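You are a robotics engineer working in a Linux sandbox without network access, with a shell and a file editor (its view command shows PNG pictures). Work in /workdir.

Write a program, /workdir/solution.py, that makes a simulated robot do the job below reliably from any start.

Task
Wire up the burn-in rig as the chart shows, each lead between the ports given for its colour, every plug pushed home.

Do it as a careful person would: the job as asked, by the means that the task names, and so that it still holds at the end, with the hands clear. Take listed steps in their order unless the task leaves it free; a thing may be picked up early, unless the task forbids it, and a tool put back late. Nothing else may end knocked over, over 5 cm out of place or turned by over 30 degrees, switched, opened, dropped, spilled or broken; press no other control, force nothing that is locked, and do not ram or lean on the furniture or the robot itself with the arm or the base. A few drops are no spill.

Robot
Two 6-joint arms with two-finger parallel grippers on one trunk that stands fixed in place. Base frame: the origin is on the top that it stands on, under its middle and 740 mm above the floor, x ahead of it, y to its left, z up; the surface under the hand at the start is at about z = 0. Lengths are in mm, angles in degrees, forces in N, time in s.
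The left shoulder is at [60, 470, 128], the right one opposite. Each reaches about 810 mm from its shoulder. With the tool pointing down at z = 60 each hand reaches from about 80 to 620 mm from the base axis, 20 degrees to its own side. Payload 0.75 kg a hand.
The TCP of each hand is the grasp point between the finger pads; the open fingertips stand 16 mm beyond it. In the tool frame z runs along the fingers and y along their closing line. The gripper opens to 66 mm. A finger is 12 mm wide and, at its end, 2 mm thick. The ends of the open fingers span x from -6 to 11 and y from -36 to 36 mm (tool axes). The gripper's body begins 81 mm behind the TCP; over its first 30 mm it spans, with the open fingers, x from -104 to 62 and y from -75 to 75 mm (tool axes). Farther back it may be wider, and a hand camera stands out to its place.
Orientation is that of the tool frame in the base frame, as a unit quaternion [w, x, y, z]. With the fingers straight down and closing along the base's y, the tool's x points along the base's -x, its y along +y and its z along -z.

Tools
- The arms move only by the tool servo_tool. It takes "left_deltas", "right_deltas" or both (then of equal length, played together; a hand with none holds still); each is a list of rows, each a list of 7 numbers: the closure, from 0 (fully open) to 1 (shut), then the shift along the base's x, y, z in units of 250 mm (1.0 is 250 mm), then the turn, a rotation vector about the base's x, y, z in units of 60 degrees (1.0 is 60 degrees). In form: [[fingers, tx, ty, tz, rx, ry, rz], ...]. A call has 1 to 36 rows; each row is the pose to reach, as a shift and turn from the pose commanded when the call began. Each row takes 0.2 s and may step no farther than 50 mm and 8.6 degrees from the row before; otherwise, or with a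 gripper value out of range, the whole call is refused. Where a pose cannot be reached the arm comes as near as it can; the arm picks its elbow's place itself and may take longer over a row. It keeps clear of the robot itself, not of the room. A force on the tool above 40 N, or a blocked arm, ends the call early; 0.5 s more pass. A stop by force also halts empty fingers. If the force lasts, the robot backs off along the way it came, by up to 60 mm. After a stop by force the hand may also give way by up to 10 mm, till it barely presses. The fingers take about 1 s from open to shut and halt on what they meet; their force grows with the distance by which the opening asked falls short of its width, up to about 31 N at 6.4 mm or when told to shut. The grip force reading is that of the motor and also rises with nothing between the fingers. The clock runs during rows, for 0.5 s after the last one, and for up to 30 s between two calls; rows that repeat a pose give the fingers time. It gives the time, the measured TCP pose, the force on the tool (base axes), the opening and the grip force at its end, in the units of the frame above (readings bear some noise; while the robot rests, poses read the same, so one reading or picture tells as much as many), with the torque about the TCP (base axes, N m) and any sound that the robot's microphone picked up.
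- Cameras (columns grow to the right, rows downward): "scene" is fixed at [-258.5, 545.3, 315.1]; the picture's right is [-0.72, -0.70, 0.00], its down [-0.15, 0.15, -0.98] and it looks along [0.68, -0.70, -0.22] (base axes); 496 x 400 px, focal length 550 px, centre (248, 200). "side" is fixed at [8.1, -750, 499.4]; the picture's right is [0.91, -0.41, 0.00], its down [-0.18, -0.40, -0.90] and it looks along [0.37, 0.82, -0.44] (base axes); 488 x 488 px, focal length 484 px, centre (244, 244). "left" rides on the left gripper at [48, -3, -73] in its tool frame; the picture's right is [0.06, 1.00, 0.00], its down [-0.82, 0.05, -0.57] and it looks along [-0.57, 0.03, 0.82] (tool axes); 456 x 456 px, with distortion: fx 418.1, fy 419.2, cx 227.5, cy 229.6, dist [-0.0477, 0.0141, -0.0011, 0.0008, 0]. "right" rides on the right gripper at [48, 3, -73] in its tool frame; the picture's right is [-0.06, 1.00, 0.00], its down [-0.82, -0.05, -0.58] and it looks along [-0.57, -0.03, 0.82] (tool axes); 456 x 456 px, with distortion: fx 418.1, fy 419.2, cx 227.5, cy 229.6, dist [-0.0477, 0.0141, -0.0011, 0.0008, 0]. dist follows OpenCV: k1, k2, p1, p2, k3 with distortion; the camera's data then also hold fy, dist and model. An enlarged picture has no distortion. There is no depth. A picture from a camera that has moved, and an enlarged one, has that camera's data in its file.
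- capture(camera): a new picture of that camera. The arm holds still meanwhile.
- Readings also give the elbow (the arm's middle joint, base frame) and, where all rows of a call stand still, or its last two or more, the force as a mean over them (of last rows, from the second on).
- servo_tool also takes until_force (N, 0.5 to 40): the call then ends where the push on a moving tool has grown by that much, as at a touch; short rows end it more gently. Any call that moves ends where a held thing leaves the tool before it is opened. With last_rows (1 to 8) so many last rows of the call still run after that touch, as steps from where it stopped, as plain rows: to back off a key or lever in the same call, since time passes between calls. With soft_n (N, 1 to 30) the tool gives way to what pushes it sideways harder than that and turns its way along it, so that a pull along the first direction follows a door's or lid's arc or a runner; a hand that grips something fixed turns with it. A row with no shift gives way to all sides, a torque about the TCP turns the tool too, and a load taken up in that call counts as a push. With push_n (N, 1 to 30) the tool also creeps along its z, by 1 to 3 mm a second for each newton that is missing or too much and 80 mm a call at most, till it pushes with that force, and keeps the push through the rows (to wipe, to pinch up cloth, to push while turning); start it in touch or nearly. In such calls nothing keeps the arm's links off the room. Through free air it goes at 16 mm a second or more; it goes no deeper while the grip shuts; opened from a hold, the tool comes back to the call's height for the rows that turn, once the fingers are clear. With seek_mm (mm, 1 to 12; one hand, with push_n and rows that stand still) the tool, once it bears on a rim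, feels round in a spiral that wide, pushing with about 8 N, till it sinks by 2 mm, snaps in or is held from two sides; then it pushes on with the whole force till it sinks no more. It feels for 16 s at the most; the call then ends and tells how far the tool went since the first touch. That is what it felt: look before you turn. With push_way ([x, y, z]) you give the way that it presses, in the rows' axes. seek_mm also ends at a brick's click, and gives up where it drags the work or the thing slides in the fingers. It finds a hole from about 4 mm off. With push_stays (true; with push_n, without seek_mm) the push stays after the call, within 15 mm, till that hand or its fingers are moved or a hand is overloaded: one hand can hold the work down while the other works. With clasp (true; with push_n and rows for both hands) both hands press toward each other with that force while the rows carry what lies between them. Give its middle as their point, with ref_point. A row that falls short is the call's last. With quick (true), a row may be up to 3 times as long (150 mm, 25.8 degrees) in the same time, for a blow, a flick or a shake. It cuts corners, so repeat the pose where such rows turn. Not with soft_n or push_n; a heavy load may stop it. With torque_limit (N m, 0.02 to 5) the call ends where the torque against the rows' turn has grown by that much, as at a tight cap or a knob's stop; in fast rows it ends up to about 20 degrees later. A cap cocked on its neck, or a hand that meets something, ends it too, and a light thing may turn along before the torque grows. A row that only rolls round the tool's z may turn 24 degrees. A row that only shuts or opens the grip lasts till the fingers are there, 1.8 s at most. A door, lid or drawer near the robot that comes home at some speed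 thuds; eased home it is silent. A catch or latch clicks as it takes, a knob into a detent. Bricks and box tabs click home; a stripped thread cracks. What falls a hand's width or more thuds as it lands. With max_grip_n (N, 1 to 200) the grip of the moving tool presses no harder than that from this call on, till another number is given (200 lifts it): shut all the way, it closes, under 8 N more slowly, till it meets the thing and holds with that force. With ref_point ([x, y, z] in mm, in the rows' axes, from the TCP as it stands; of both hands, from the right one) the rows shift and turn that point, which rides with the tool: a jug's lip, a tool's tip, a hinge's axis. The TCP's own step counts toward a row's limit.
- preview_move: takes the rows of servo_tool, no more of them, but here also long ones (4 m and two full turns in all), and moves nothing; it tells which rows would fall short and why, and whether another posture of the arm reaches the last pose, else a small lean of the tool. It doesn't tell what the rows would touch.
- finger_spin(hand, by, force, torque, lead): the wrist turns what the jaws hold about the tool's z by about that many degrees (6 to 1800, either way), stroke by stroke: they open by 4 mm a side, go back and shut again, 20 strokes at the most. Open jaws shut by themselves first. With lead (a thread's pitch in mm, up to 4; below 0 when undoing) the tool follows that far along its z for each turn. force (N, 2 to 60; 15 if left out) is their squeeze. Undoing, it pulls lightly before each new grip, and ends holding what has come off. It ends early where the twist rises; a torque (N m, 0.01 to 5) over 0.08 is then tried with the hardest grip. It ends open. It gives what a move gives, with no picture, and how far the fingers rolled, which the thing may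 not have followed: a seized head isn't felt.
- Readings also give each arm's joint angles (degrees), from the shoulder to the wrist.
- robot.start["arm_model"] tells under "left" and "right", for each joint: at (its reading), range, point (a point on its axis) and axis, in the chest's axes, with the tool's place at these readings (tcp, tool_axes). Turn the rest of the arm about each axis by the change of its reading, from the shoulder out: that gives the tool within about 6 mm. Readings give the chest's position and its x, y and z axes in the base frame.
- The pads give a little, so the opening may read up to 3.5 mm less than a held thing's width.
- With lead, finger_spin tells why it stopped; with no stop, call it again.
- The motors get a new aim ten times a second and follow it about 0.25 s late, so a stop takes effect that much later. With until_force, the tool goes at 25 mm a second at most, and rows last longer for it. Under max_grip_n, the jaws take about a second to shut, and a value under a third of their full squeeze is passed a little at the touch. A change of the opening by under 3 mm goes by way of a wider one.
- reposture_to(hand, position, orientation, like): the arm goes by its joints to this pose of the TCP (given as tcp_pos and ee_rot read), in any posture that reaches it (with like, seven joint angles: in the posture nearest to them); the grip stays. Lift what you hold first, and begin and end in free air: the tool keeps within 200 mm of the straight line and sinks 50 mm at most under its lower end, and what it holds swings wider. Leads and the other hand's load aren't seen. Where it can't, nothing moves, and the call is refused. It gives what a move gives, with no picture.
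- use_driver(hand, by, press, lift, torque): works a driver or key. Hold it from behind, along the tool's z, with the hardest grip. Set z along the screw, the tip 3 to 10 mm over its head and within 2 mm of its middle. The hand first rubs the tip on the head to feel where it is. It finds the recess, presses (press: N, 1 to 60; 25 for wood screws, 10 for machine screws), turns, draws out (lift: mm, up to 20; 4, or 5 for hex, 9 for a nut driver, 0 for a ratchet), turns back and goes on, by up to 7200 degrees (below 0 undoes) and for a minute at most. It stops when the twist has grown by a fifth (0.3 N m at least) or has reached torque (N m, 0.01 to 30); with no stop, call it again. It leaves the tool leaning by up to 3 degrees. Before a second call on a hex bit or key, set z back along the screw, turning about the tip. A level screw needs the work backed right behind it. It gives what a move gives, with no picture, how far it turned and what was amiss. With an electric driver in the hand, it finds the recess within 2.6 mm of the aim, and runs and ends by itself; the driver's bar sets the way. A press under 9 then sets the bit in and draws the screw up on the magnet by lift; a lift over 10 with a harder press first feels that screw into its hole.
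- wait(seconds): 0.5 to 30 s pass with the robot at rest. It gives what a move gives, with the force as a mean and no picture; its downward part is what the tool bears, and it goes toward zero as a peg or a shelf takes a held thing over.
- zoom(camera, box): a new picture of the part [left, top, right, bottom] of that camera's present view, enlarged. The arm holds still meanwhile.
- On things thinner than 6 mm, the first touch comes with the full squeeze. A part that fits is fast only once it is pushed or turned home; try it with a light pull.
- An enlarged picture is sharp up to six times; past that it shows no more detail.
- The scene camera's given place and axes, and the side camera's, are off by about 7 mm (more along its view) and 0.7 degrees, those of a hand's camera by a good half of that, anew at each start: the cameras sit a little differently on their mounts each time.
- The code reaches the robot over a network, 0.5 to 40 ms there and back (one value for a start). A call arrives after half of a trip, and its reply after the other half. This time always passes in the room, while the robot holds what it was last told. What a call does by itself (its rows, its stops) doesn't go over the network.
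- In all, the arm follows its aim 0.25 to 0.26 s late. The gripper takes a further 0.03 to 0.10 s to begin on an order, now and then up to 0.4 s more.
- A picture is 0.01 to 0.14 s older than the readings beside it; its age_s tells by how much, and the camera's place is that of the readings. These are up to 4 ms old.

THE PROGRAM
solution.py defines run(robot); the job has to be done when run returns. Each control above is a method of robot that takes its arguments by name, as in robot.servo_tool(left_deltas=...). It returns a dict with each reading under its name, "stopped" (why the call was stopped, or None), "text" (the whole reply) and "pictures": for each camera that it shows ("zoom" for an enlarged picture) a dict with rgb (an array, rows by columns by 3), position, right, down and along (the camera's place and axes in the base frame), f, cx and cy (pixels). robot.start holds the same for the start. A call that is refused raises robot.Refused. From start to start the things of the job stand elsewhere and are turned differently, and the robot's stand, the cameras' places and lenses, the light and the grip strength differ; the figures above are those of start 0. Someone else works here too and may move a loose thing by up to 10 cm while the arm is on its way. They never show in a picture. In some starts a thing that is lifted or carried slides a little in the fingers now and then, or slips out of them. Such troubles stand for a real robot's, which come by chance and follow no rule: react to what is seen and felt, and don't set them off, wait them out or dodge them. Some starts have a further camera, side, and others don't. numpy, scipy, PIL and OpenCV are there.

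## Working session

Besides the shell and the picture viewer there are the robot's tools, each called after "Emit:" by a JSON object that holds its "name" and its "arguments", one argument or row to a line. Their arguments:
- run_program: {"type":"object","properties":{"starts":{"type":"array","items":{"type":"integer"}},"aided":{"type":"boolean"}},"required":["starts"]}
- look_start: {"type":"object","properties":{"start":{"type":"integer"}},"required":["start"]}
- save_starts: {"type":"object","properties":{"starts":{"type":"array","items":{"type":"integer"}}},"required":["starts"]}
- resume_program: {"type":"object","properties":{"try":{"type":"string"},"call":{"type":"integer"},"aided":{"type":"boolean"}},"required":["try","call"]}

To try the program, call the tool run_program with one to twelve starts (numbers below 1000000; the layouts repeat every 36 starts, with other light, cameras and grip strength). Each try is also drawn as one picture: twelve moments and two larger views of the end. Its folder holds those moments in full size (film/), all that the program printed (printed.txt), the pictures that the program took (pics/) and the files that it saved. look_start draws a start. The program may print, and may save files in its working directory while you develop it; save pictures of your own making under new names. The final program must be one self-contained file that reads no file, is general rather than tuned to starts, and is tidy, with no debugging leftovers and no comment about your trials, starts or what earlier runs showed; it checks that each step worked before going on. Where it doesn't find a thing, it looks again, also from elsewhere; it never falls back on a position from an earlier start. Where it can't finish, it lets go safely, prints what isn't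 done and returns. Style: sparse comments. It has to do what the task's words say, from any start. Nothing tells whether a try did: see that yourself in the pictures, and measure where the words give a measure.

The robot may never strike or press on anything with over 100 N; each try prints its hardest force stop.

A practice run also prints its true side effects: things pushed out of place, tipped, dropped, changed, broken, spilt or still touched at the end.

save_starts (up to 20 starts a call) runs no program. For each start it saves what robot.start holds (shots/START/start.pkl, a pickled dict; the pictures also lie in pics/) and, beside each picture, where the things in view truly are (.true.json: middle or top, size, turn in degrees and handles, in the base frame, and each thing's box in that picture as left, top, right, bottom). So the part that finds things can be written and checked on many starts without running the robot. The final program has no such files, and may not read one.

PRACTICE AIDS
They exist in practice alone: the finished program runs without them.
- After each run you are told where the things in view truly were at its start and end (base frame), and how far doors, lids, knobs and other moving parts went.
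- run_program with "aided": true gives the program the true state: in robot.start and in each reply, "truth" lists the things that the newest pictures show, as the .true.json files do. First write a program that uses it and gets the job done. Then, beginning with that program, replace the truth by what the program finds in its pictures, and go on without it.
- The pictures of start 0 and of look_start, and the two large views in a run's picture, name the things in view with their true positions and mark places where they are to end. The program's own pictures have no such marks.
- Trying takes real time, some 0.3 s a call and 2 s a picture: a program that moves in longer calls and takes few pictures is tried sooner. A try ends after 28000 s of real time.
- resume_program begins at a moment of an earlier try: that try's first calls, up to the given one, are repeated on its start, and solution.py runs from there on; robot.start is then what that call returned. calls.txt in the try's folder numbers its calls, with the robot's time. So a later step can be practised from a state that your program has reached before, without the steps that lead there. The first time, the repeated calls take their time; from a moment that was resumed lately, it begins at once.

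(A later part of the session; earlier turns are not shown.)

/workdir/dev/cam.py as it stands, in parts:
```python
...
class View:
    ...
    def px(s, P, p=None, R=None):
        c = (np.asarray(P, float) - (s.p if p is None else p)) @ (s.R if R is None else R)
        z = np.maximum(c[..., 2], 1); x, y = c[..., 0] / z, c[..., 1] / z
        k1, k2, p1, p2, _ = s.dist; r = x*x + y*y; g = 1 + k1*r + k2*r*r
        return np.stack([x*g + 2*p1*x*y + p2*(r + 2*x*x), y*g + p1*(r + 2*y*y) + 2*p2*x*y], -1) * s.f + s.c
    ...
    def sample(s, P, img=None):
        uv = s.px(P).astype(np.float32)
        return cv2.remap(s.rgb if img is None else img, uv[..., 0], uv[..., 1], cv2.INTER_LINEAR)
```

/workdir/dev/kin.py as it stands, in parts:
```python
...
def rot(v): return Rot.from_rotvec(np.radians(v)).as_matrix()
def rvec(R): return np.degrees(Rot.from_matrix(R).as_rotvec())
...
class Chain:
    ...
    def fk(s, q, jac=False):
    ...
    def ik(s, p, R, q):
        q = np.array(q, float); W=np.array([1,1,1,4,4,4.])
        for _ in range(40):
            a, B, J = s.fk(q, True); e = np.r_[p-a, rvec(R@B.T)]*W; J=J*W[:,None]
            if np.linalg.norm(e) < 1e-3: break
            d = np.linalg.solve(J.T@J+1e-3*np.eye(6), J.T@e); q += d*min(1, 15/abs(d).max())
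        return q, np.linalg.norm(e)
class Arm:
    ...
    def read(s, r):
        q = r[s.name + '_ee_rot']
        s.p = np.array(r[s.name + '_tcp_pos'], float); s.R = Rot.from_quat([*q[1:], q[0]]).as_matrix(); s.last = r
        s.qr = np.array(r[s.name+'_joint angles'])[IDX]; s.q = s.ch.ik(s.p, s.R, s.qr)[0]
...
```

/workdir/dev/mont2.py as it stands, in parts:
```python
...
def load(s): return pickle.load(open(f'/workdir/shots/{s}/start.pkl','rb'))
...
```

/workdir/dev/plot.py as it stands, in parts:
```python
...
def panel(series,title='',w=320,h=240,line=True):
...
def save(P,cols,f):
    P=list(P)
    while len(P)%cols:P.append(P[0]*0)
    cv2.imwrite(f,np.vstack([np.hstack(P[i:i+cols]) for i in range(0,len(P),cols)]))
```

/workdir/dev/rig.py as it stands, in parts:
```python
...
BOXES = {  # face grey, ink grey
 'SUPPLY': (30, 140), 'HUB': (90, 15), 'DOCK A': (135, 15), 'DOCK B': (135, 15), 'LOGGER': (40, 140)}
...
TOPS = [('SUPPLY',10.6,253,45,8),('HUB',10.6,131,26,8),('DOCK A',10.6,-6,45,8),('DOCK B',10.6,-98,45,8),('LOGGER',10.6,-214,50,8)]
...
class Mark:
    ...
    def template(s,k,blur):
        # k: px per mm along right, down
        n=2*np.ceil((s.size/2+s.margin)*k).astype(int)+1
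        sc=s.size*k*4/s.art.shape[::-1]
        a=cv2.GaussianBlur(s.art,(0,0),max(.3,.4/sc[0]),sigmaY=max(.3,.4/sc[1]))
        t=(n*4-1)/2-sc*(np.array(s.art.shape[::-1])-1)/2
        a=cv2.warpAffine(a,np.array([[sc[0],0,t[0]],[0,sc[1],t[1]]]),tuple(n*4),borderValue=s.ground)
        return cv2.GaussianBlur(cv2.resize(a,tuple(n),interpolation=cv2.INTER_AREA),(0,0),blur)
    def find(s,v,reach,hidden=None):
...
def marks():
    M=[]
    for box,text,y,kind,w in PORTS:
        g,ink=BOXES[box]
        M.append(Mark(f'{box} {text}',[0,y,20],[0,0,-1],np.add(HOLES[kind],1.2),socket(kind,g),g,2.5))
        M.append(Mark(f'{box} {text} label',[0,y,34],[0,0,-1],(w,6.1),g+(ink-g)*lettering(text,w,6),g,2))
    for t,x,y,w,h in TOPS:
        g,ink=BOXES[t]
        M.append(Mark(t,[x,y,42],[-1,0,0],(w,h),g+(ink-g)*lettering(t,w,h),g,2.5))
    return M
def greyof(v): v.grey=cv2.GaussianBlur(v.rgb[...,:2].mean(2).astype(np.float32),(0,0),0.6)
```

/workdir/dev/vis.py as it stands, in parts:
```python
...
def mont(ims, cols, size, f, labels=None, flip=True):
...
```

View /workdir/v/a.png

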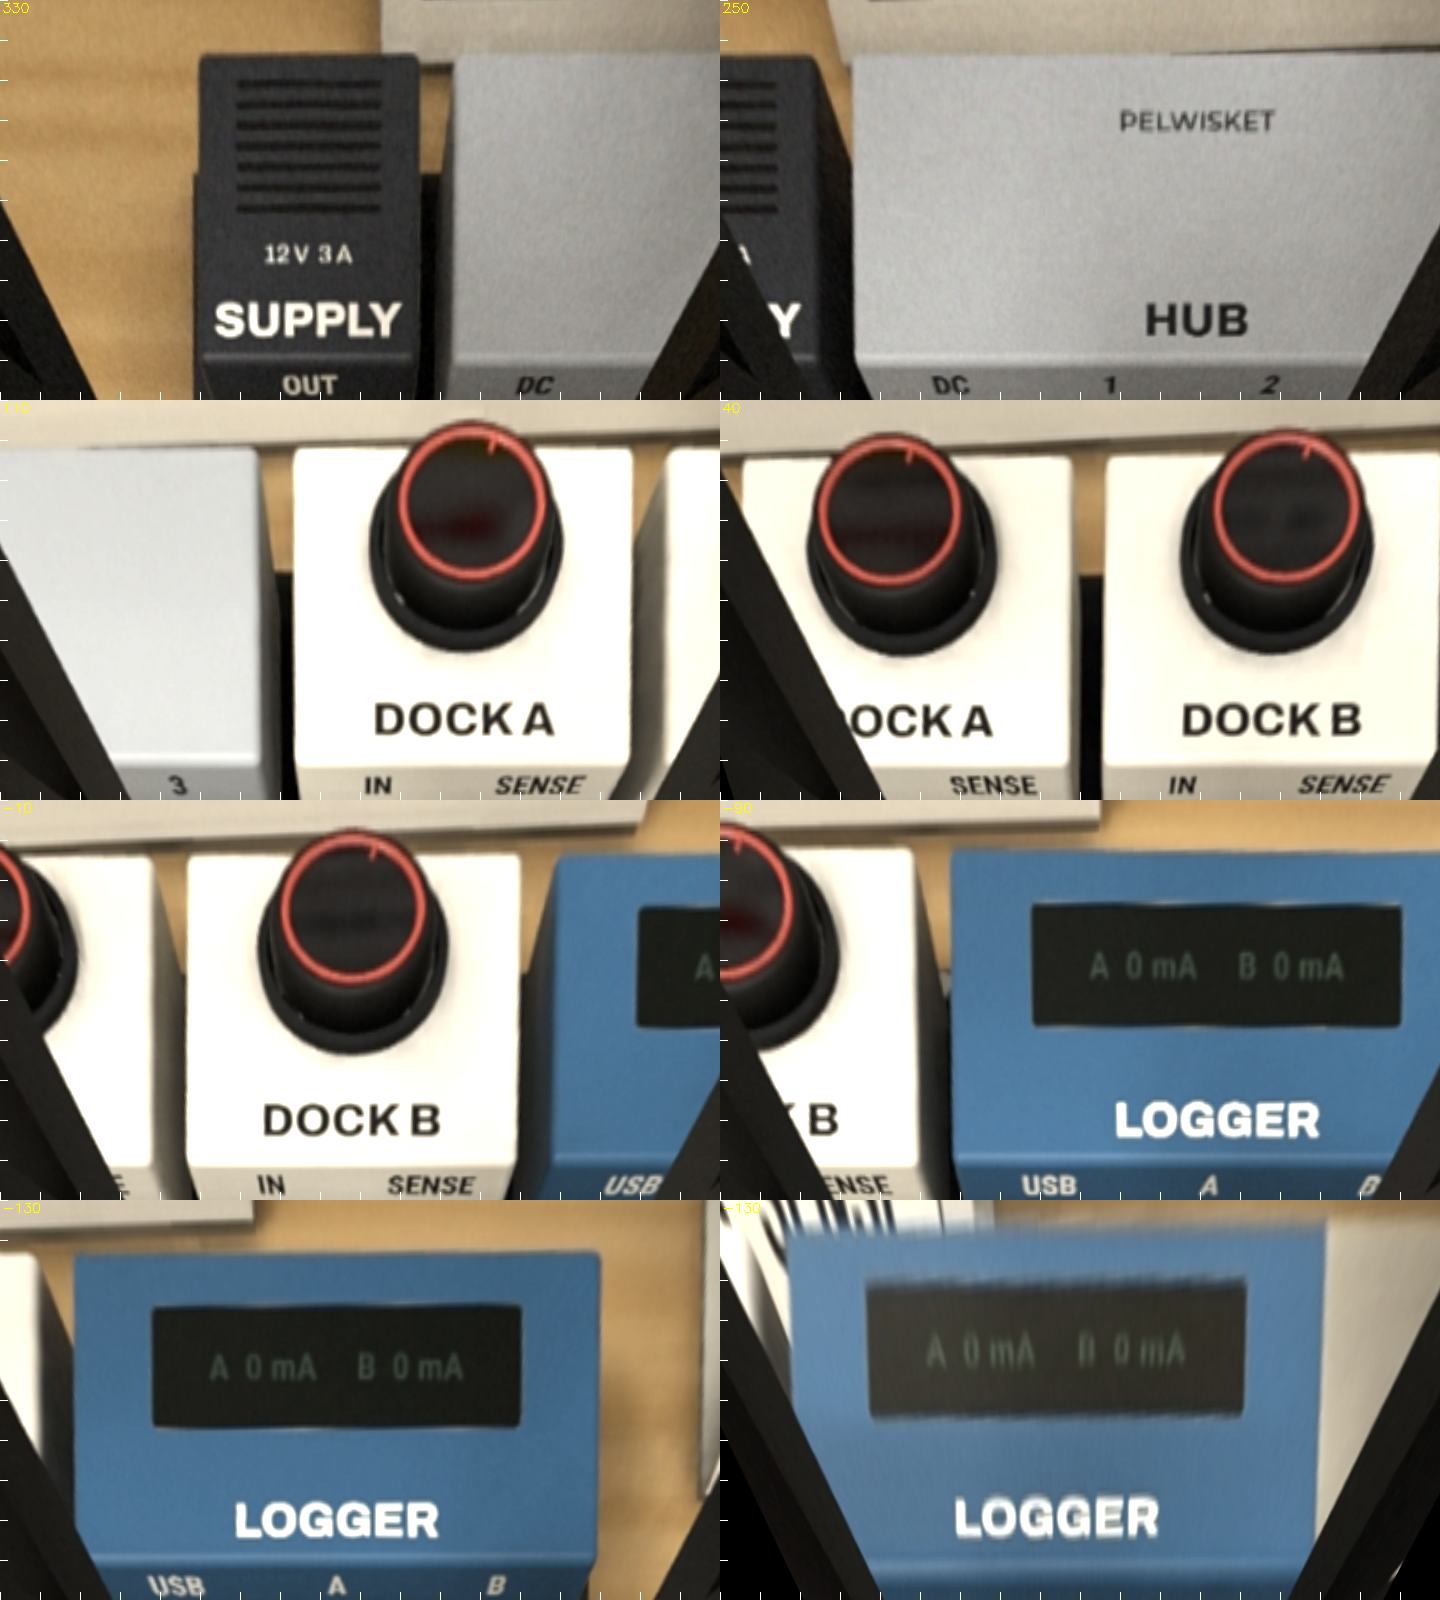

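```bash
cd /workdir/dev; python3 - <<'E'
s=open('rig.py').read()
a=s.index("TOPS = "); b=s.index("S=12")
s=s[:a]+"""TOPS = [('SUPPLY','SUPPLY',10,253,46.5,8.3),('SUPPLY','12V 3A',26.5,253,22,5),('HUB','HUB',10,131,25.5,8.2),('HUB','PELWISKET',59.8,131,38.5,5),
('DOCK A','DOCK',10,-1.2,35.5,8.2),('DOCK A','A',10,-24.7,7.6,8.2),('DOCK B','DOCK',10,-93.4,35.5,8.2),('DOCK B','B',10,-116.7,7,8.2),('LOGGER','LOGGER',10,-214,51,8.3)]
"""+s[b:]
s=s.replace("""    for t,x,y,w,h in TOPS:
        g,ink=BOXES[t]
        M.append(Mark(t,""","""    for box,t,x,y,w,h in TOPS:
        g,ink=BOXES[box]
        M.append(Mark(box+' top '+t,""")
s=s.replace("""    return M
def greyof""","""    M.append(Mark('display',[48.5,-214,42],[-1,0,0],(92,30),np.zeros((60,184)),1,5))
    M.append(Mark('vents',[53.5,253,42],[-1,0,0],(36,33),np.tile((np.arange(330)%52>=18)[:,None],(1,100)),1,4))
    r=np.hypot(*np.meshgrid(*[np.linspace(-19,19,152)]*2))
    for y in (-6,-98): M.append(Mark(f'ring{y}',[46,y,57],[-1,0,0],(34,34),abs(r-17.8)<.9,0,0))
    return M
def greyof""")
s+='''
def localise(v,M,reaches=(18,5,3),hidden=None):
    for reach in reaches:
        F=[(m,m.find(v,reach,hidden)) for m in M if not m.name.startswith('ring')];F=[(m,f) for m,f in F if f and f[1]>.7]
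        if len(F)<3: return []
        p,Rm=v.p,v.R
        PP=np.array([m.P for m,f in F]);U=np.array([f[0] for m,f in F])
        f=lambda x:np.r_[(v.px(PP,p+x[:3],rot(x[3:])@Rm)-U).ravel(),x/[20,20,20,5,5,5]]
        s=least_squares(f,np.zeros(6),loss='soft_l1');s=least_squares(f,s.x,loss='cauchy');v.p,v.R=p+s.x[:3],rot(s.x[3:])@Rm
    return [(m,f) for (m,f),e in zip(F,s.fun[:-6].reshape(-1,2)) if np.hypot(*e)<2.5]
def coarse(v,M):
    best=[]
    for yaw in range(-15,16,5):
        Rz=rot([0,0,yaw]);o=np.array([470,v.p0[1],42])
        a,b=np.meshgrid(220-np.arange(441.),130-np.arange(261.))
        G=o+np.dstack([b,a,0*a])@Rz.T;v.p,v.R=v.p0,v.R0
        im=v.sample(G,v.grey)
        for m in M:
            if ' top ' in m.name and m.size[0]>25 and m.size[1]>6:
                T=m.template(np.ones(2),.9);r=cv2.matchTemplate(im+np.random.rand(*im.shape).astype(np.float32)*3,T,cv2.TM_CCOEFF_NORMED)
                j,i=np.unravel_index(r.argmax(),r.shape);Q=G[j+T.shape[0]//2,i+T.shape[1]//2]
                best.append((r[j,i],yaw,Q-Rz@m.P))
    out=[]
    for sc,yaw,o in sorted(best,key=lambda b:-b[0])[:6]:
        Rz=rot([0,0,yaw]);v.p,v.R=Rz.T@(v.p0-o),Rz.T@v.R0
        F=localise(v,M,(12,4,3));out.append((sum(f[1] for m,f in F),v.p,v.R,sc,yaw,o))
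    b=max(out,key=lambda o:o[0]);v.p,v.R=b[1:3]
    return b[0],b[3:],[round(float(o[0]),1) for o in out]
'''
open('rig.py','w').write(s)
E
cat > t2.py <<'E'
import pickle,numpy as np,time
from rig import *
np.set_printoptions(linewidth=200,suppress=True)
M=marks()
for s in range(36):
    d=pickle.load(open(f'../shots/{s}/start.pkl','rb'));t=time.time();out=[]
    for c in ('left','right'):
        v=View(d['pictures'][c]);greyof(v);n,b,al=coarse(v,M)
        Rw=v.R0@v.R.T
        out.append(f'{n:.1f} {b[0]:.2f} {b[2][:2].round()} {rvec(Rw).round(1)} {(v.p0+Rw@(np.array([0,v.p[1],0])-v.p))[2]:.0f}')
    print(s,' | '.join(out))
E
python3 t2.py
```

```text
0 11.3 0.89 [499. -82.] [0.1 0.3 2.2] 6 | 14.1 0.79 [464. -80.] [ 2.2  1.2 -2.3] 4
1 9.4 0.88 [424. -84.] [ 0.3  2.5 -2.2] 6 | 14.0 0.73 [414. -84.] [ 0.4  3.3 -0.8] 4
2 12.7 0.89 [447. -73.] [0.5 2.  7.5] 12 | 12.0 0.83 [439. -97.] [-2.9 -1.1 -0.8] 9
3 13.0 0.82 [490. -40.] [-1.2  3.3  0.3] 7 | 14.9 0.81 [472. -50.] [-0.5  4.3 -5.4] 5
4 11.3 0.93 [492. -84.] [-0.2  1.2  0.6] 8 | 11.5 0.73 [462. -89.] [-1.2  4.  -0.8] -5
5 11.8 0.85 [411. -90.] [-1.8  1.7  0.7] 8 | 10.3 0.73 [416. -73.] [ 2.4  4.8 -0.2] 0
6 11.1 0.88 [485. -79.] [-0.2  2.4  2. ] 3 | 12.1 0.72 [500. -84.] [-1.  -2.2 -3.5] 16
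7 8.1 0.92 [ 462. -176.] [-1.4  4.4  0.1] 8 | 11.5 0.72 [ 479. -186.] [-2.7  2.4  1. ] 7
8 13.0 0.82 [492. -80.] [ 2.4 -0.1 -2.5] 6 | 12.1 0.75 [478. -63.] [ 3.   1.4 -1.2] 6
9 12.1 0.84 [510. -50.] [-1.6 -1.3 -0.5] 10 | 12.4 0.92 [474. -31.] [ 0.8  1.7 -0.7] 8
10 11.1 0.85 [457. -64.] [ 2.6  0.3 -2.7] 8 | 14.0 0.79 [449. -74.] [1.5 4.6 1.2] -9
11 11.0 0.94 [431. -85.] [ 0.8  3.8 -5.6] 2 | 14.1 0.79 [474. -71.] [ 0.7  0.4 -0.2] 3
12 11.3 0.92 [493. -81.] [-1.2  1.5  3.3] 3 | 14.7 0.85 [459. -62.] [1.3 1.3 3.4] -2
13 10.0 0.79 [482. -92.] [ 0.4  1.4 -3.9] 3 | 14.1 0.73 [492. -84.] [-2.9 -0.4  5.5] 13
14 13.1 0.78 [472. -24.] [ 2.6  0.1 -1.6] 14 | 15.1 0.89 [492. -23.] [-2.9 -2.4  3.2] 16
15 14.0 0.92 [492. -13.] [1.4 2.  4.4] 2 | 11.2 0.77 [459. -33.] [ 1.5  4.4 -0.9] -2
16 14.7 0.87 [457. -75.] [ 2.5 -0.6  0.6] 4 | 13.0 0.84 [490. -85.] [ 0.1 -0.  -3. ] 3
17 11.3 0.90 [475. -88.] [ 0.6  1.2 -1.9] 8 | 14.1 0.72 [476. -76.] [-0.4  0.8  3. ] 4
18 10.1 0.82 [ 444. -147.] [-2.9  1.  -0.3] 7 | 13.1 0.78 [ 414. -130.] [ 0.9  3.8 -2.1] -3
19 10.9 0.87 [466. -31.] [-1.8  1.7  2.2] -3 | 12.3 0.87 [484. -25.] [-3.3 -2.2  6.2] 8
20 10.9 0.89 [485. -97.] [-0.5  0.2 -0.4] 7 | 14.9 0.92 [483. -80.] [-2.  -0.5  1.8] 9
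21 13.9 0.90 [466. -18.] [2.5 1.5 0.4] 9 | 14.3 0.82 [472. -36.] [-1.2  1.7 -0.3] -0
22 13.9 0.69 [461. -31.] [ 2.7 -3.  -0.6] 19 | 12.4 0.91 [472. -27.] [-1.  1.  2.] 6
23 10.7 0.92 [455. -78.] [ 2.2 -0.8 -1.7] 8 | 10.6 0.79 [459. -68.] [ 4.4  4.2 -2.6] 5
24 11.2 0.87 [445. -43.] [-1.9  4.4  0.8] -9 | 13.3 0.87 [469. -51.] [-3.5  1.1 -0.3] 9
25 10.1 0.93 [476. -90.] [-1.6  3.2 -1.3] 1 | 12.3 0.73 [486. -79.] [ 0.2 -0.1 -2.6] 3
26 11.2 0.95 [510. -85.] [-3.5  1.2  6.5] 8 | 14.7 0.91 [478. -89.] [-1.8  1.  -0.3] 2
27 9.3 0.87 [483. -97.] [ 0.1  0.  -4.1] 3 | 9.3 0.78 [469. -97.] [-0.9  3.  -3.7] -0
28 10.3 0.81 [422. -85.] [ 1.2  1.8 -3.7] 3 | 16.0 0.91 [421. -70.] [1.1 2.7 1. ] 6
29 13.2 0.81 [ 459. -118.] [2.7 0.3 1.7] 8 | 13.1 0.81 [ 494. -131.] [-1.9 -2.3 -0.1] 11
30 5.6 0.91 [474. -38.] [-0.6  1.2 -0.3] 10 | 12.1 0.86 [477. -30.] [-2.   0.1  1.5] 5
31 11.2 0.93 [ 483. -139.] [ 1.2 -0.2 -1.4] 2 | 14.1 0.87 [ 473. -130.] [-0.9  0.1  0.7] 6
32 12.1 0.89 [ 469. -101.] [-4.5  2.2  1.7] 7 | 12.2 0.86 [478. -80.] [-1.4  1.1  0.4] 4
33 11.0 0.91 [482. -48.] [-2.8  2.9  0.7] -1 | 14.7 0.84 [471. -39.] [-3.9 -1.3  2.3] 6
34 14.9 0.88 [ 444. -131.] [ 1.7  3.3 -0.7] -4 | 13.8 0.86 [ 475. -130.] [-1.1  1.5  0.2] 4
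35 11.1 0.93 [466. -41.] [-0.   1.6 -3.2] 5 | 12.3 0.81 [479. -43.] [-0.9  3.7 -0.6] -2
```

```bash
cd /workdir/dev; cat > t3.py <<'E'
import pickle,numpy as np,time,sys
from rig import *
np.set_printoptions(linewidth=200,suppress=True)
M=marks();OUT={}
for run in ('005_start0','005_start1','005_start7','005_start17','004_start0'):
    D=pickle.load(open(f'../runs/{run}/log.pkl','rb'))
    S=pickle.load(open(f'../shots/{run.split("start")[1]}/start.pkl','rb'))
    for name,log in zip(('left','right'),D):
        v=View(S['pictures'][name]);greyof(v);coarse(v,M)
        dR=v.R@v.R0.T;dp=v.p-v.p0;out=[];bad=0
        for k,l in enumerate(log):
            if 'pic' not in l or l['r'][name+'_finger_gap']<60: continue
            v=View(l['pic']);greyof(v);v.p=v.p0+dp;v.R=dR@v.R0
            F=localise(v,M,(35,6,3))
            if len(F)<5:
                coarse(v,M);F=localise(v,M,(3,))
            if len(F)<5: bad+=1;continue
            dR=v.R@v.R0.T;dp=v.p-v.p0
            v.rgb=v.grey=None
            out.append(dict(v=v,F=[(m.name,f[0],f[1]) for m,f in F],k=k,prev=log[k-1]['q'],**{a:l[a] for a in('q','qr','cq','p','R')}))
        print(run,name,len(out),bad,flush=True);OUT[run,name]=out
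pickle.dump(OUT,open('obs.pkl','wb'))
E
time python3 t3.py
cat > t4.py <<'E'
import pickle,numpy as np
from rig import *
np.set_printoptions(linewidth=200,suppress=True)
M=marks();OUT=pickle.load(open('obs.pkl','rb'));ix={m.name:i for i,m in enumerate(M)}
O=[o for k,v in OUT.items() if k[0][:3]=='005' for o in v]
P0=np.array([m.P for m in M]);P=P0.copy();dc=np.zeros(3)
sig=np.array([[.05,.05,.05] if i<24 and i%2==0 else [1,1,1] for i in range(len(M))])
n=P.size
for it in range(5):
    H=np.diag(np.r_[1/sig.ravel()**2,1,1,1]);g=np.r_[((P0-P)/sig**2).ravel(),-dc];st=[];E={}
    for o in O:
        v=o['v'];I=[ix[f[0]] for f in o['F']];U=np.array([f[1] for f in o['F']])
        pr=v.px(P[I]);Jc=np.c_[np.tile(np.eye(2),(len(I),1)),((pr-v.c)/418).ravel()]
        r=(U-pr).ravel()-Jc@dc
        A=np.array([(v.px(P[I],v.p+e[:3],rot(e[3:])@v.R)-pr).ravel()/1e-3 for e in np.eye(6)*1e-3]).T
        B=np.zeros((len(r),n+3));B[:,n:]=Jc
        for a in range(3):
            d=(v.px(P[I]+np.eye(3)[a]*1e-3)-pr)/1e-3
            for j,i in enumerate(I): B[2*j:2*j+2,3*i+a]=d[j]
        w=np.repeat(1/np.sqrt(1+(r.reshape(-1,2)**2).sum(1)/.4**2),2)/.2
        for i,e,f in zip(I,r.reshape(-1,2),o['F']):E.setdefault(i,[]).append([*e,f[2]])
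        A*=w[:,None];B*=w[:,None];r=r*w;Ai=np.linalg.pinv(A);N=np.eye(len(r))-A@Ai
        H+=B.T@N@B;g+=B.T@N@r;st.append((v,Ai,B,r))
    d=np.linalg.solve(H,g);P+=d[:n].reshape(-1,3);dc+=d[n:]
    for v,Ai,B,r in st:
        e=Ai@(r-B@d);v.p=v.p+e[:3];v.R=rot(e[3:])@v.R
print(dc)
for i in sorted(E):
    e=np.array(E[i]);print(M[i].name,P[i].round(2),(P-P0)[i].round(2),len(e),(1.48*np.median(abs(e[:,:2]),0)).round(2),np.median(e[:,2]).round(2))
E
python3 t4.py
```

```text
005_start0 left 58 4
005_start0 right 72 4
005_start1 left 37 1
005_start1 right 37 1
005_start7 left 29 9
005_start7 right 38 0
005_start17 left 38 0
005_start17 right 38 0
004_start0 left 47 1
004_start0 right 48 0
[ 0.10707409  0.38607078 -0.03136407]
SUPPLY OUT [  0.01 253.05  20.02] [0.01 0.05 0.02] 108 [0.05 0.04] 0.87
SUPPLY OUT label [  0.4  253.16  34.06] [0.4  0.16 0.06] 108 [0.04 0.04] 0.94
HUB DC [ -0.01 194.06  20.02] [-0.01  0.06  0.02] 124 [0.04 0.05] 0.99
HUB DC label [  0.32 193.94  34.13] [ 0.32 -0.06  0.13] 122 [0.04 0.04] 0.95
HUB 1 [ -0.   151.96  20.01] [-0.   -0.04  0.01] 125 [0.08 0.05] 0.99
HUB 1 label [  0.34 152.42  34.05] [0.34 0.42 0.05] 127 [0.05 0.13] 0.96
HUB 2 [  0.   109.86  19.99] [ 0.   -0.14 -0.01] 121 [0.07 0.06] 0.99
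HUB 2 label [  0.36 109.99  34.17] [ 0.36 -0.01  0.17] 128 [0.07 0.07] 0.96
HUB 3 [-0.   67.67 19.98] [-0.   -0.33 -0.02] 124 [0.05 0.06] 0.99
HUB 3 label [ 0.38 67.81 33.98] [ 0.38 -0.19 -0.02] 126 [0.06 0.05] 0.94
DOCK A IN [ 0.04 15.36 19.96] [ 0.04  0.36 -0.04] 113 [0.07 0.04] 0.99
DOCK A IN label [ 0.42 15.26 34.02] [0.42 0.26 0.02] 117 [0.08 0.08] 0.95
DOCK A SENSE [ -0.03 -26.86  19.98] [-0.03  0.14 -0.02] 110 [0.05 0.07] 0.99
DOCK A SENSE label [  0.39 -27.08  34.05] [ 0.39 -0.08  0.05] 100 [0.06 0.04] 0.94
DOCK B IN [ -0.01 -76.99  20.  ] [-0.01  0.01 -0.  ] 93 [0.04 0.06] 0.99
DOCK B IN label [  0.35 -77.12  34.05] [ 0.35 -0.12  0.05] 94 [0.05 0.08] 0.94
DOCK B SENSE [  -0.03 -119.06   20.  ] [-0.03 -0.06 -0.  ] 96 [0.04 0.04] 0.99
DOCK B SENSE label [   0.33 -119.3    34.06] [ 0.33 -0.3   0.06] 87 [0.04 0.06] 0.94
LOGGER USB [   0.01 -172.05   20.04] [ 0.01 -0.05  0.04] 78 [0.05 0.06] 0.88
LOGGER USB label [   0.31 -172.14   34.11] [ 0.31 -0.14  0.11] 85 [0.04 0.05] 0.96
LOGGER A [  -0.   -214.04   20.01] [-0.   -0.04  0.01] 64 [0.04 0.07] 0.9
LOGGER A label [   0.39 -214.08   33.91] [ 0.39 -0.08 -0.09] 70 [0.04 0.05] 0.98
LOGGER B [   0.03 -255.98   20.  ] [ 0.03  0.02 -0.  ] 44 [0.07 0.06] 0.9
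LOGGER B label [   0.46 -256.     33.97] [ 0.46 -0.   -0.03] 51 [0.05 0.05] 0.98
SUPPLY top SUPPLY [ 10.31 252.52  42.05] [ 0.31 -0.48  0.05] 104 [0.04 0.03] 0.93
SUPPLY top 12V 3A [ 26.37 253.09  42.11] [-0.13  0.09  0.11] 100 [0.1  0.07] 0.84
HUB top HUB [ 10.32 130.74  42.13] [ 0.32 -0.26  0.13] 118 [0.05 0.05] 0.94
HUB top PELWISKET [ 58.44 130.55  42.33] [-1.36 -0.45  0.33] 93 [0.09 0.04] 0.92
DOCK A top DOCK [10.4  -0.8  42.17] [0.4  0.4  0.17] 105 [0.07 0.06] 0.89
DOCK A top A [ 10.56 -24.32  42.14] [0.56 0.38 0.14] 113 [0.1  0.08] 0.93
DOCK B top DOCK [ 10.32 -93.04  42.15] [0.32 0.36 0.15] 84 [0.05 0.06] 0.87
DOCK B top B [  10.22 -116.66   42.16] [0.22 0.04 0.16] 98 [0.05 0.07] 0.98
LOGGER top LOGGER [  10.33 -214.42   42.06] [ 0.33 -0.42  0.06] 66 [0.05 0.04] 0.92
display [  47.7  -214.09   42.1 ] [-0.8  -0.09  0.1 ] 63 [0.06 0.02] 0.98
vents [ 52.29 252.95  42.06] [-1.21 -0.05  0.06] 85 [0.08 0.06] 0.79
real	0m36.713s
user	0m36.333s
sys	0m0.680s
```

```bash
cd /workdir/dev; sed -i 's/sig=np.array(\[\[.05,.05,.05\] if i<24 and i%2==0/sig=np.array([[.01,.01 if i in(2,8) else 2,.01] if i<24 and i%2==0/; s/np.r_\[1\/sig.ravel()\*\*2,1,1,1\]/np.r_[1\/sig.ravel()**2,1e6,1e6,1e6]/' t4.py; cat >> t4.py <<'E'
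pickle.dump(OUT,open('obs2.pkl','wb'))
E
python3 t4.py | awk -F'[' '{print $1 "[" $2}' | paste - - ; cat > t5.py <<'E'
import pickle,numpy as np,plot
from rig import *
from kin import Chain
np.set_printoptions(linewidth=200,suppress=True)
OUT=pickle.load(open('obs2.pkl','rb'));PP=[]
for (run,name),O in OUT.items():
    if run[:3]!='005':continue
    O=[o for o in O if len(o['F'])>=7]
    S=pickle.load(open(f'../shots/{run.split("start")[1]}/start.pkl','rb'));ch=Chain(S,name)
    mp=np.mean([o['R'].T@(o['v'].p0-o['p']) for o in O],0);mR=Rot.from_matrix([o['R'].T@o['v'].R0 for o in O]).mean().as_matrix()
    for o in O:
        R=o['v'].R0@mR.T;o['q']=ch.ik(o['v'].p0-R@mp,R,o['q'])[0]
    def res(x,full=False):
        out=[];Rr=rot(x[3:6]);dq=[]
        for o in O:
            p,R,J=ch.fk(o['q']+x[6:12],True);v=o['v']
            Rt=Rr@v.R@(rot(x[15:18])@mR).T;pt=Rr@v.p+x[:3]-Rt@(mp+x[12:15])
            out.append(np.r_[pt-p,rvec(Rt@R.T)]);dq.append(np.linalg.solve(J,out[-1]))
        if full:return np.array(out),np.array(dq)
        return np.r_[(np.array(out)/[.5,.5,.5,.2,.2,.2]).ravel(),x[3:5]/.3,x[6:12]/2,x[12:15]/3,x[15:18]/.4]
    x=least_squares(res,np.r_[470,-85,np.zeros(16)],loss='soft_l1').x
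    e,dq=res(x,True);print(run,name,x[:6].round(2),x[6:12].round(2),x[12:].round(2),'\n   res',e.std(0).round(2),dq.std(0).round(2),mp.round(1))
    q=np.array([o['q'] for o in O]);d=q-np.array([o['prev'] for o in O])
    if run in('005_start0','005_start17'):
      for j in range(6):PP.append(plot.panel([(q[d[:,j]>0,j],dq[d[:,j]>0,j]),(q[d[:,j]<=0,j],dq[d[:,j]<=0,j])],f'{run} {name} {j}',300,220,False))
plot.save(PP,6,'../v/a.png')
E
python3 t5.py
```

```text
[-0.0000091   0.0000102  -0.00001011]	SUPPLY OUT [  0.   252.88  20.  ] 
SUPPLY OUT label [  0.4  252.98  34.  ] 	HUB DC [ -0. 194.  20.] 
HUB DC label [  0.33 193.87  34.07] 	HUB 1 [  0. 152.  20.] 
HUB 1 label [  0.34 152.45  34.  ] 	HUB 2 [  0.   110.03  20.  ] 
HUB 2 label [  0.33 110.16  34.13] 	HUB 3 [-0. 68. 20.] 
HUB 3 label [ 0.33 68.16 33.97] 	DOCK A IN [ 0.   15.98 20.  ] 
DOCK A IN label [ 0.36 15.87 34.03] 	DOCK A SENSE [ -0.   -26.12  20.  ] 
DOCK A SENSE label [  0.39 -26.33  34.04] 	DOCK B IN [  0.   -76.23  20.  ] 
DOCK B IN label [  0.4  -76.35  34.03] 	DOCK B SENSE [  -0.   -118.37   19.99] 
DOCK B SENSE label [   0.39 -118.59   34.04] 	LOGGER USB [   0.   -171.49   20.01] 
LOGGER USB label [   0.35 -171.57   34.1 ] 	LOGGER A [  -0.  -213.6   20. ] 
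LOGGER A label [   0.41 -213.64   33.92] 	LOGGER B [   0.   -255.66   20.  ] 
LOGGER B label [   0.45 -255.68   34.01] 	SUPPLY top SUPPLY [ 10.28 252.34  41.99] 
SUPPLY top 12V 3A [ 26.29 252.93  42.06] 	HUB top HUB [ 10.28 130.85  42.06] 
HUB top PELWISKET [ 58.28 130.72  42.28] 	DOCK A top DOCK [10.34 -0.13 42.13] 
DOCK A top A [ 10.54 -23.59  42.1 ] 	DOCK B top DOCK [ 10.39 -92.3   42.14] 
DOCK B top B [  10.3  -115.95   42.16] 	LOGGER top LOGGER [  10.38 -213.98   42.1 ] 
display [  47.75 -213.68   42.16] 	vents [ 52.14 252.81  42.02] 
005_start0 left [463.69 -84.86   5.93   0.11  -0.04   0.  ] [ 0.04 -0.42  0.27  0.78  1.02 -2.1 ] [ 1.11  1.22  0.26  0.09 -0.2   0.04] 
   res [0.19 0.29 0.38 0.05 0.15 0.08] [0.06 0.1  0.22 0.18 0.2  0.19] [ 47.6  -2.7 -72.9]
005_start0 right [463.09 -84.47  -0.55  -0.04   0.86  -0.06] [ 0.06  0.54  0.3  -0.78  0.88 -2.09] [ 0.79  1.65 -4.11  0.52  0.31 -0.08] 
   res [0.3  0.64 0.41 0.1  0.17 0.16] [0.18 0.19 0.27 0.29 0.24 0.45] [ 48.3   2.8 -73.8]
005_start1 left [422.84 -82.18   2.88   0.07   0.4    0.34] [ 0.01  0.29 -0.08 -0.34 -0.44  2.41] [ 0.19 -0.86  1.59  0.23  0.02 -0.05] 
   res [0.19 0.23 0.25 0.06 0.15 0.08] [0.08 0.08 0.18 0.2  0.18 0.18] [ 47.5  -2.9 -72.9]
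005_start1 right [425.94 -86.86   3.41   0.02   0.27  -0.45] [-0.02  0.19  0.09 -1.67 -1.09 -0.45] [-0.93  0.92  3.01  0.25 -0.16 -0.03] 
   res [0.27 0.53 0.42 0.09 0.19 0.15] [0.16 0.16 0.28 0.29 0.24 0.39] [ 48.3   3.5 -73.9]
005_start7 left [ 486.52 -171.39   10.85   -0.41    0.23    1.21] [-0.08 -0.27  0.23 -3.37 -1.21 -0.67] [-4.63 -0.04  5.91  0.38  0.31  0.03] 
   res [0.39 0.53 0.84 0.09 0.29 0.15] [0.16 0.18 0.39 0.42 0.35 0.48] [ 47.8  -3.1 -73. ]
005_start7 right [ 480.62 -183.45    6.62   -0.32   -0.39   -0.04] [-0.81  0.12 -0.77  1.15 -1.08  0.69] [-4.51 -1.25  3.93  0.14  0.14  0.04] 
   res [0.54 1.03 0.96 0.11 0.36 0.31] [0.23 0.3  0.59 0.55 0.53 0.63] [ 46.8   3.6 -73.4]
005_start17 left [465.42 -86.03   6.98   0.14  -0.06  -0.07] [ 0.18 -0.42  0.02  0.89  0.31  1.99] [-4.17  0.55  3.73 -0.19 -0.53 -0.06] 
   res [0.34 0.58 0.41 0.08 0.16 0.14] [0.07 0.17 0.31 0.21 0.26 0.18] [ 48.1  -2.9 -73.1]
005_start17 right [466.18 -77.88  -0.32  -0.23   0.78   0.61] [ 0.04  0.62 -0.04  1.22 -0.    2.47] [ 1.78  0.84 -4.05  0.13 -0.04  0.05] 
   res [0.33 0.52 0.57 0.12 0.15 0.15] [0.15 0.18 0.29 0.28 0.24 0.39] [ 46.6   2.5 -73.3]
```

View /workdir/v/a.png

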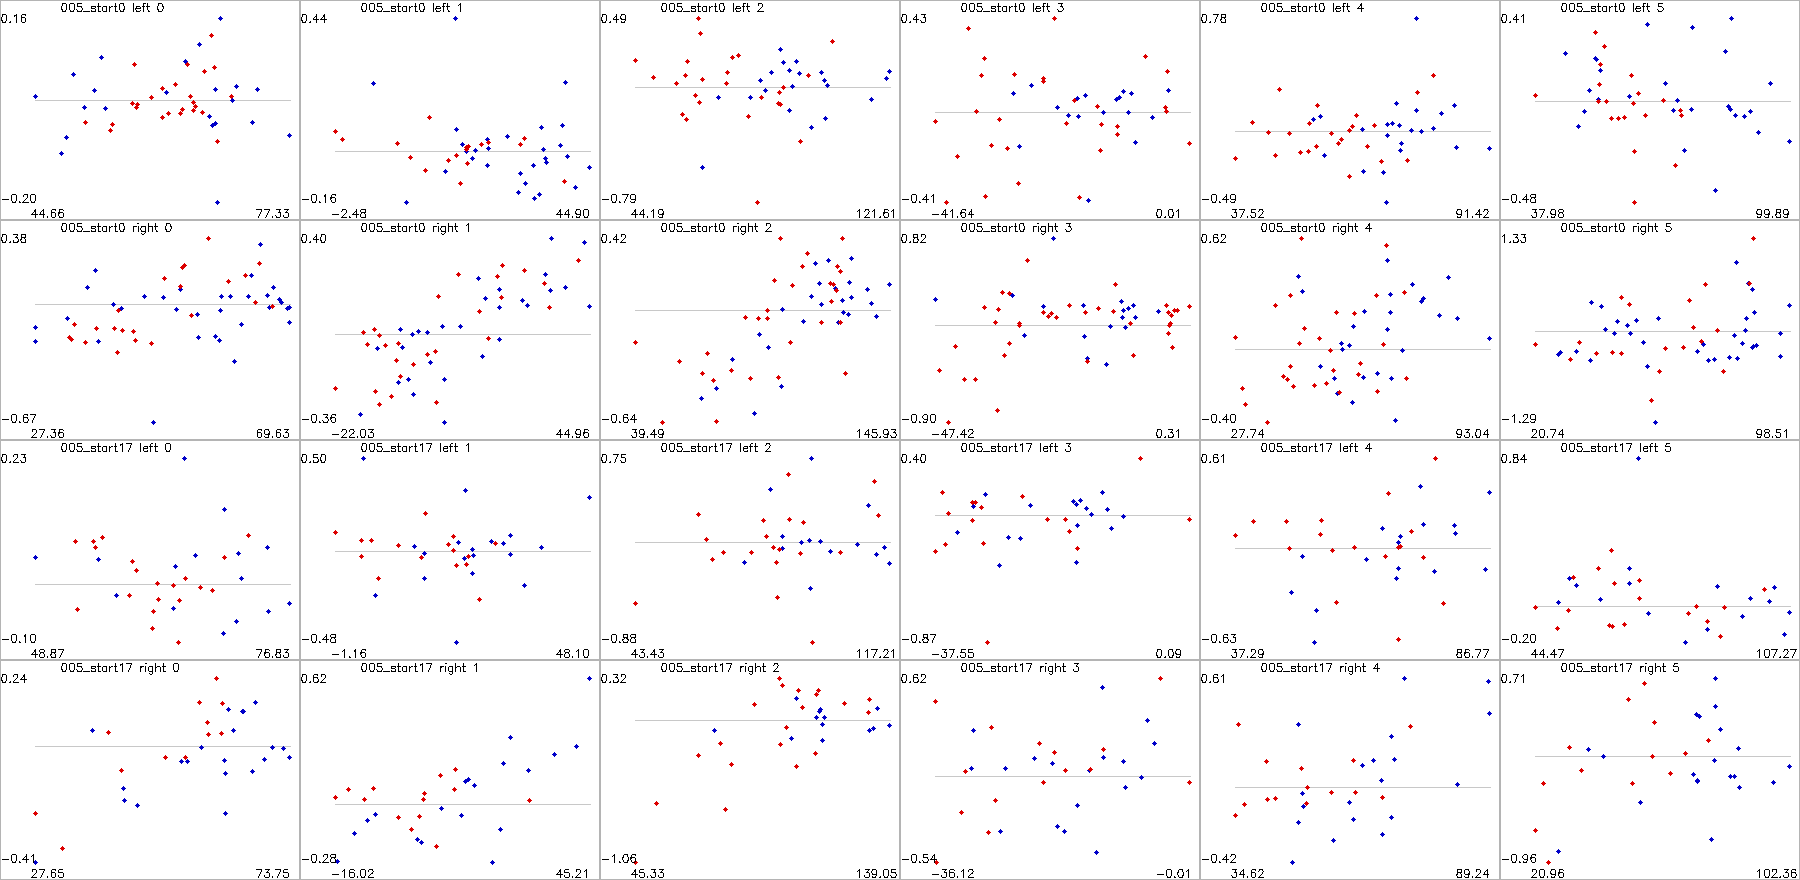

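```bash
cd /workdir/dev; cat > t6.py <<'E'
import pickle,numpy as np,vis,cv2
T=[]
for run in ('005_start0','005_start7'):
    D=pickle.load(open(f'../runs/{run}/log.pkl','rb'))
    for name,log in zip(('left','right'),D):
        P=[l for l in log if 'pic' in l]
        m=np.max([l['pic']['rgb'] for l in P[-12:-5]],0)[::-1,::-1]
        c=P[-4]['pic']['rgb'][::-1,::-1]
        T+=[m[200:340,0:140]*1.6,m[200:340,316:456]*1.6,c[200:340,165:305]*2.]
vis.mont(T,6,320,'a',flip=False)
E
python3 t6.py
```

```text
(no output)
```

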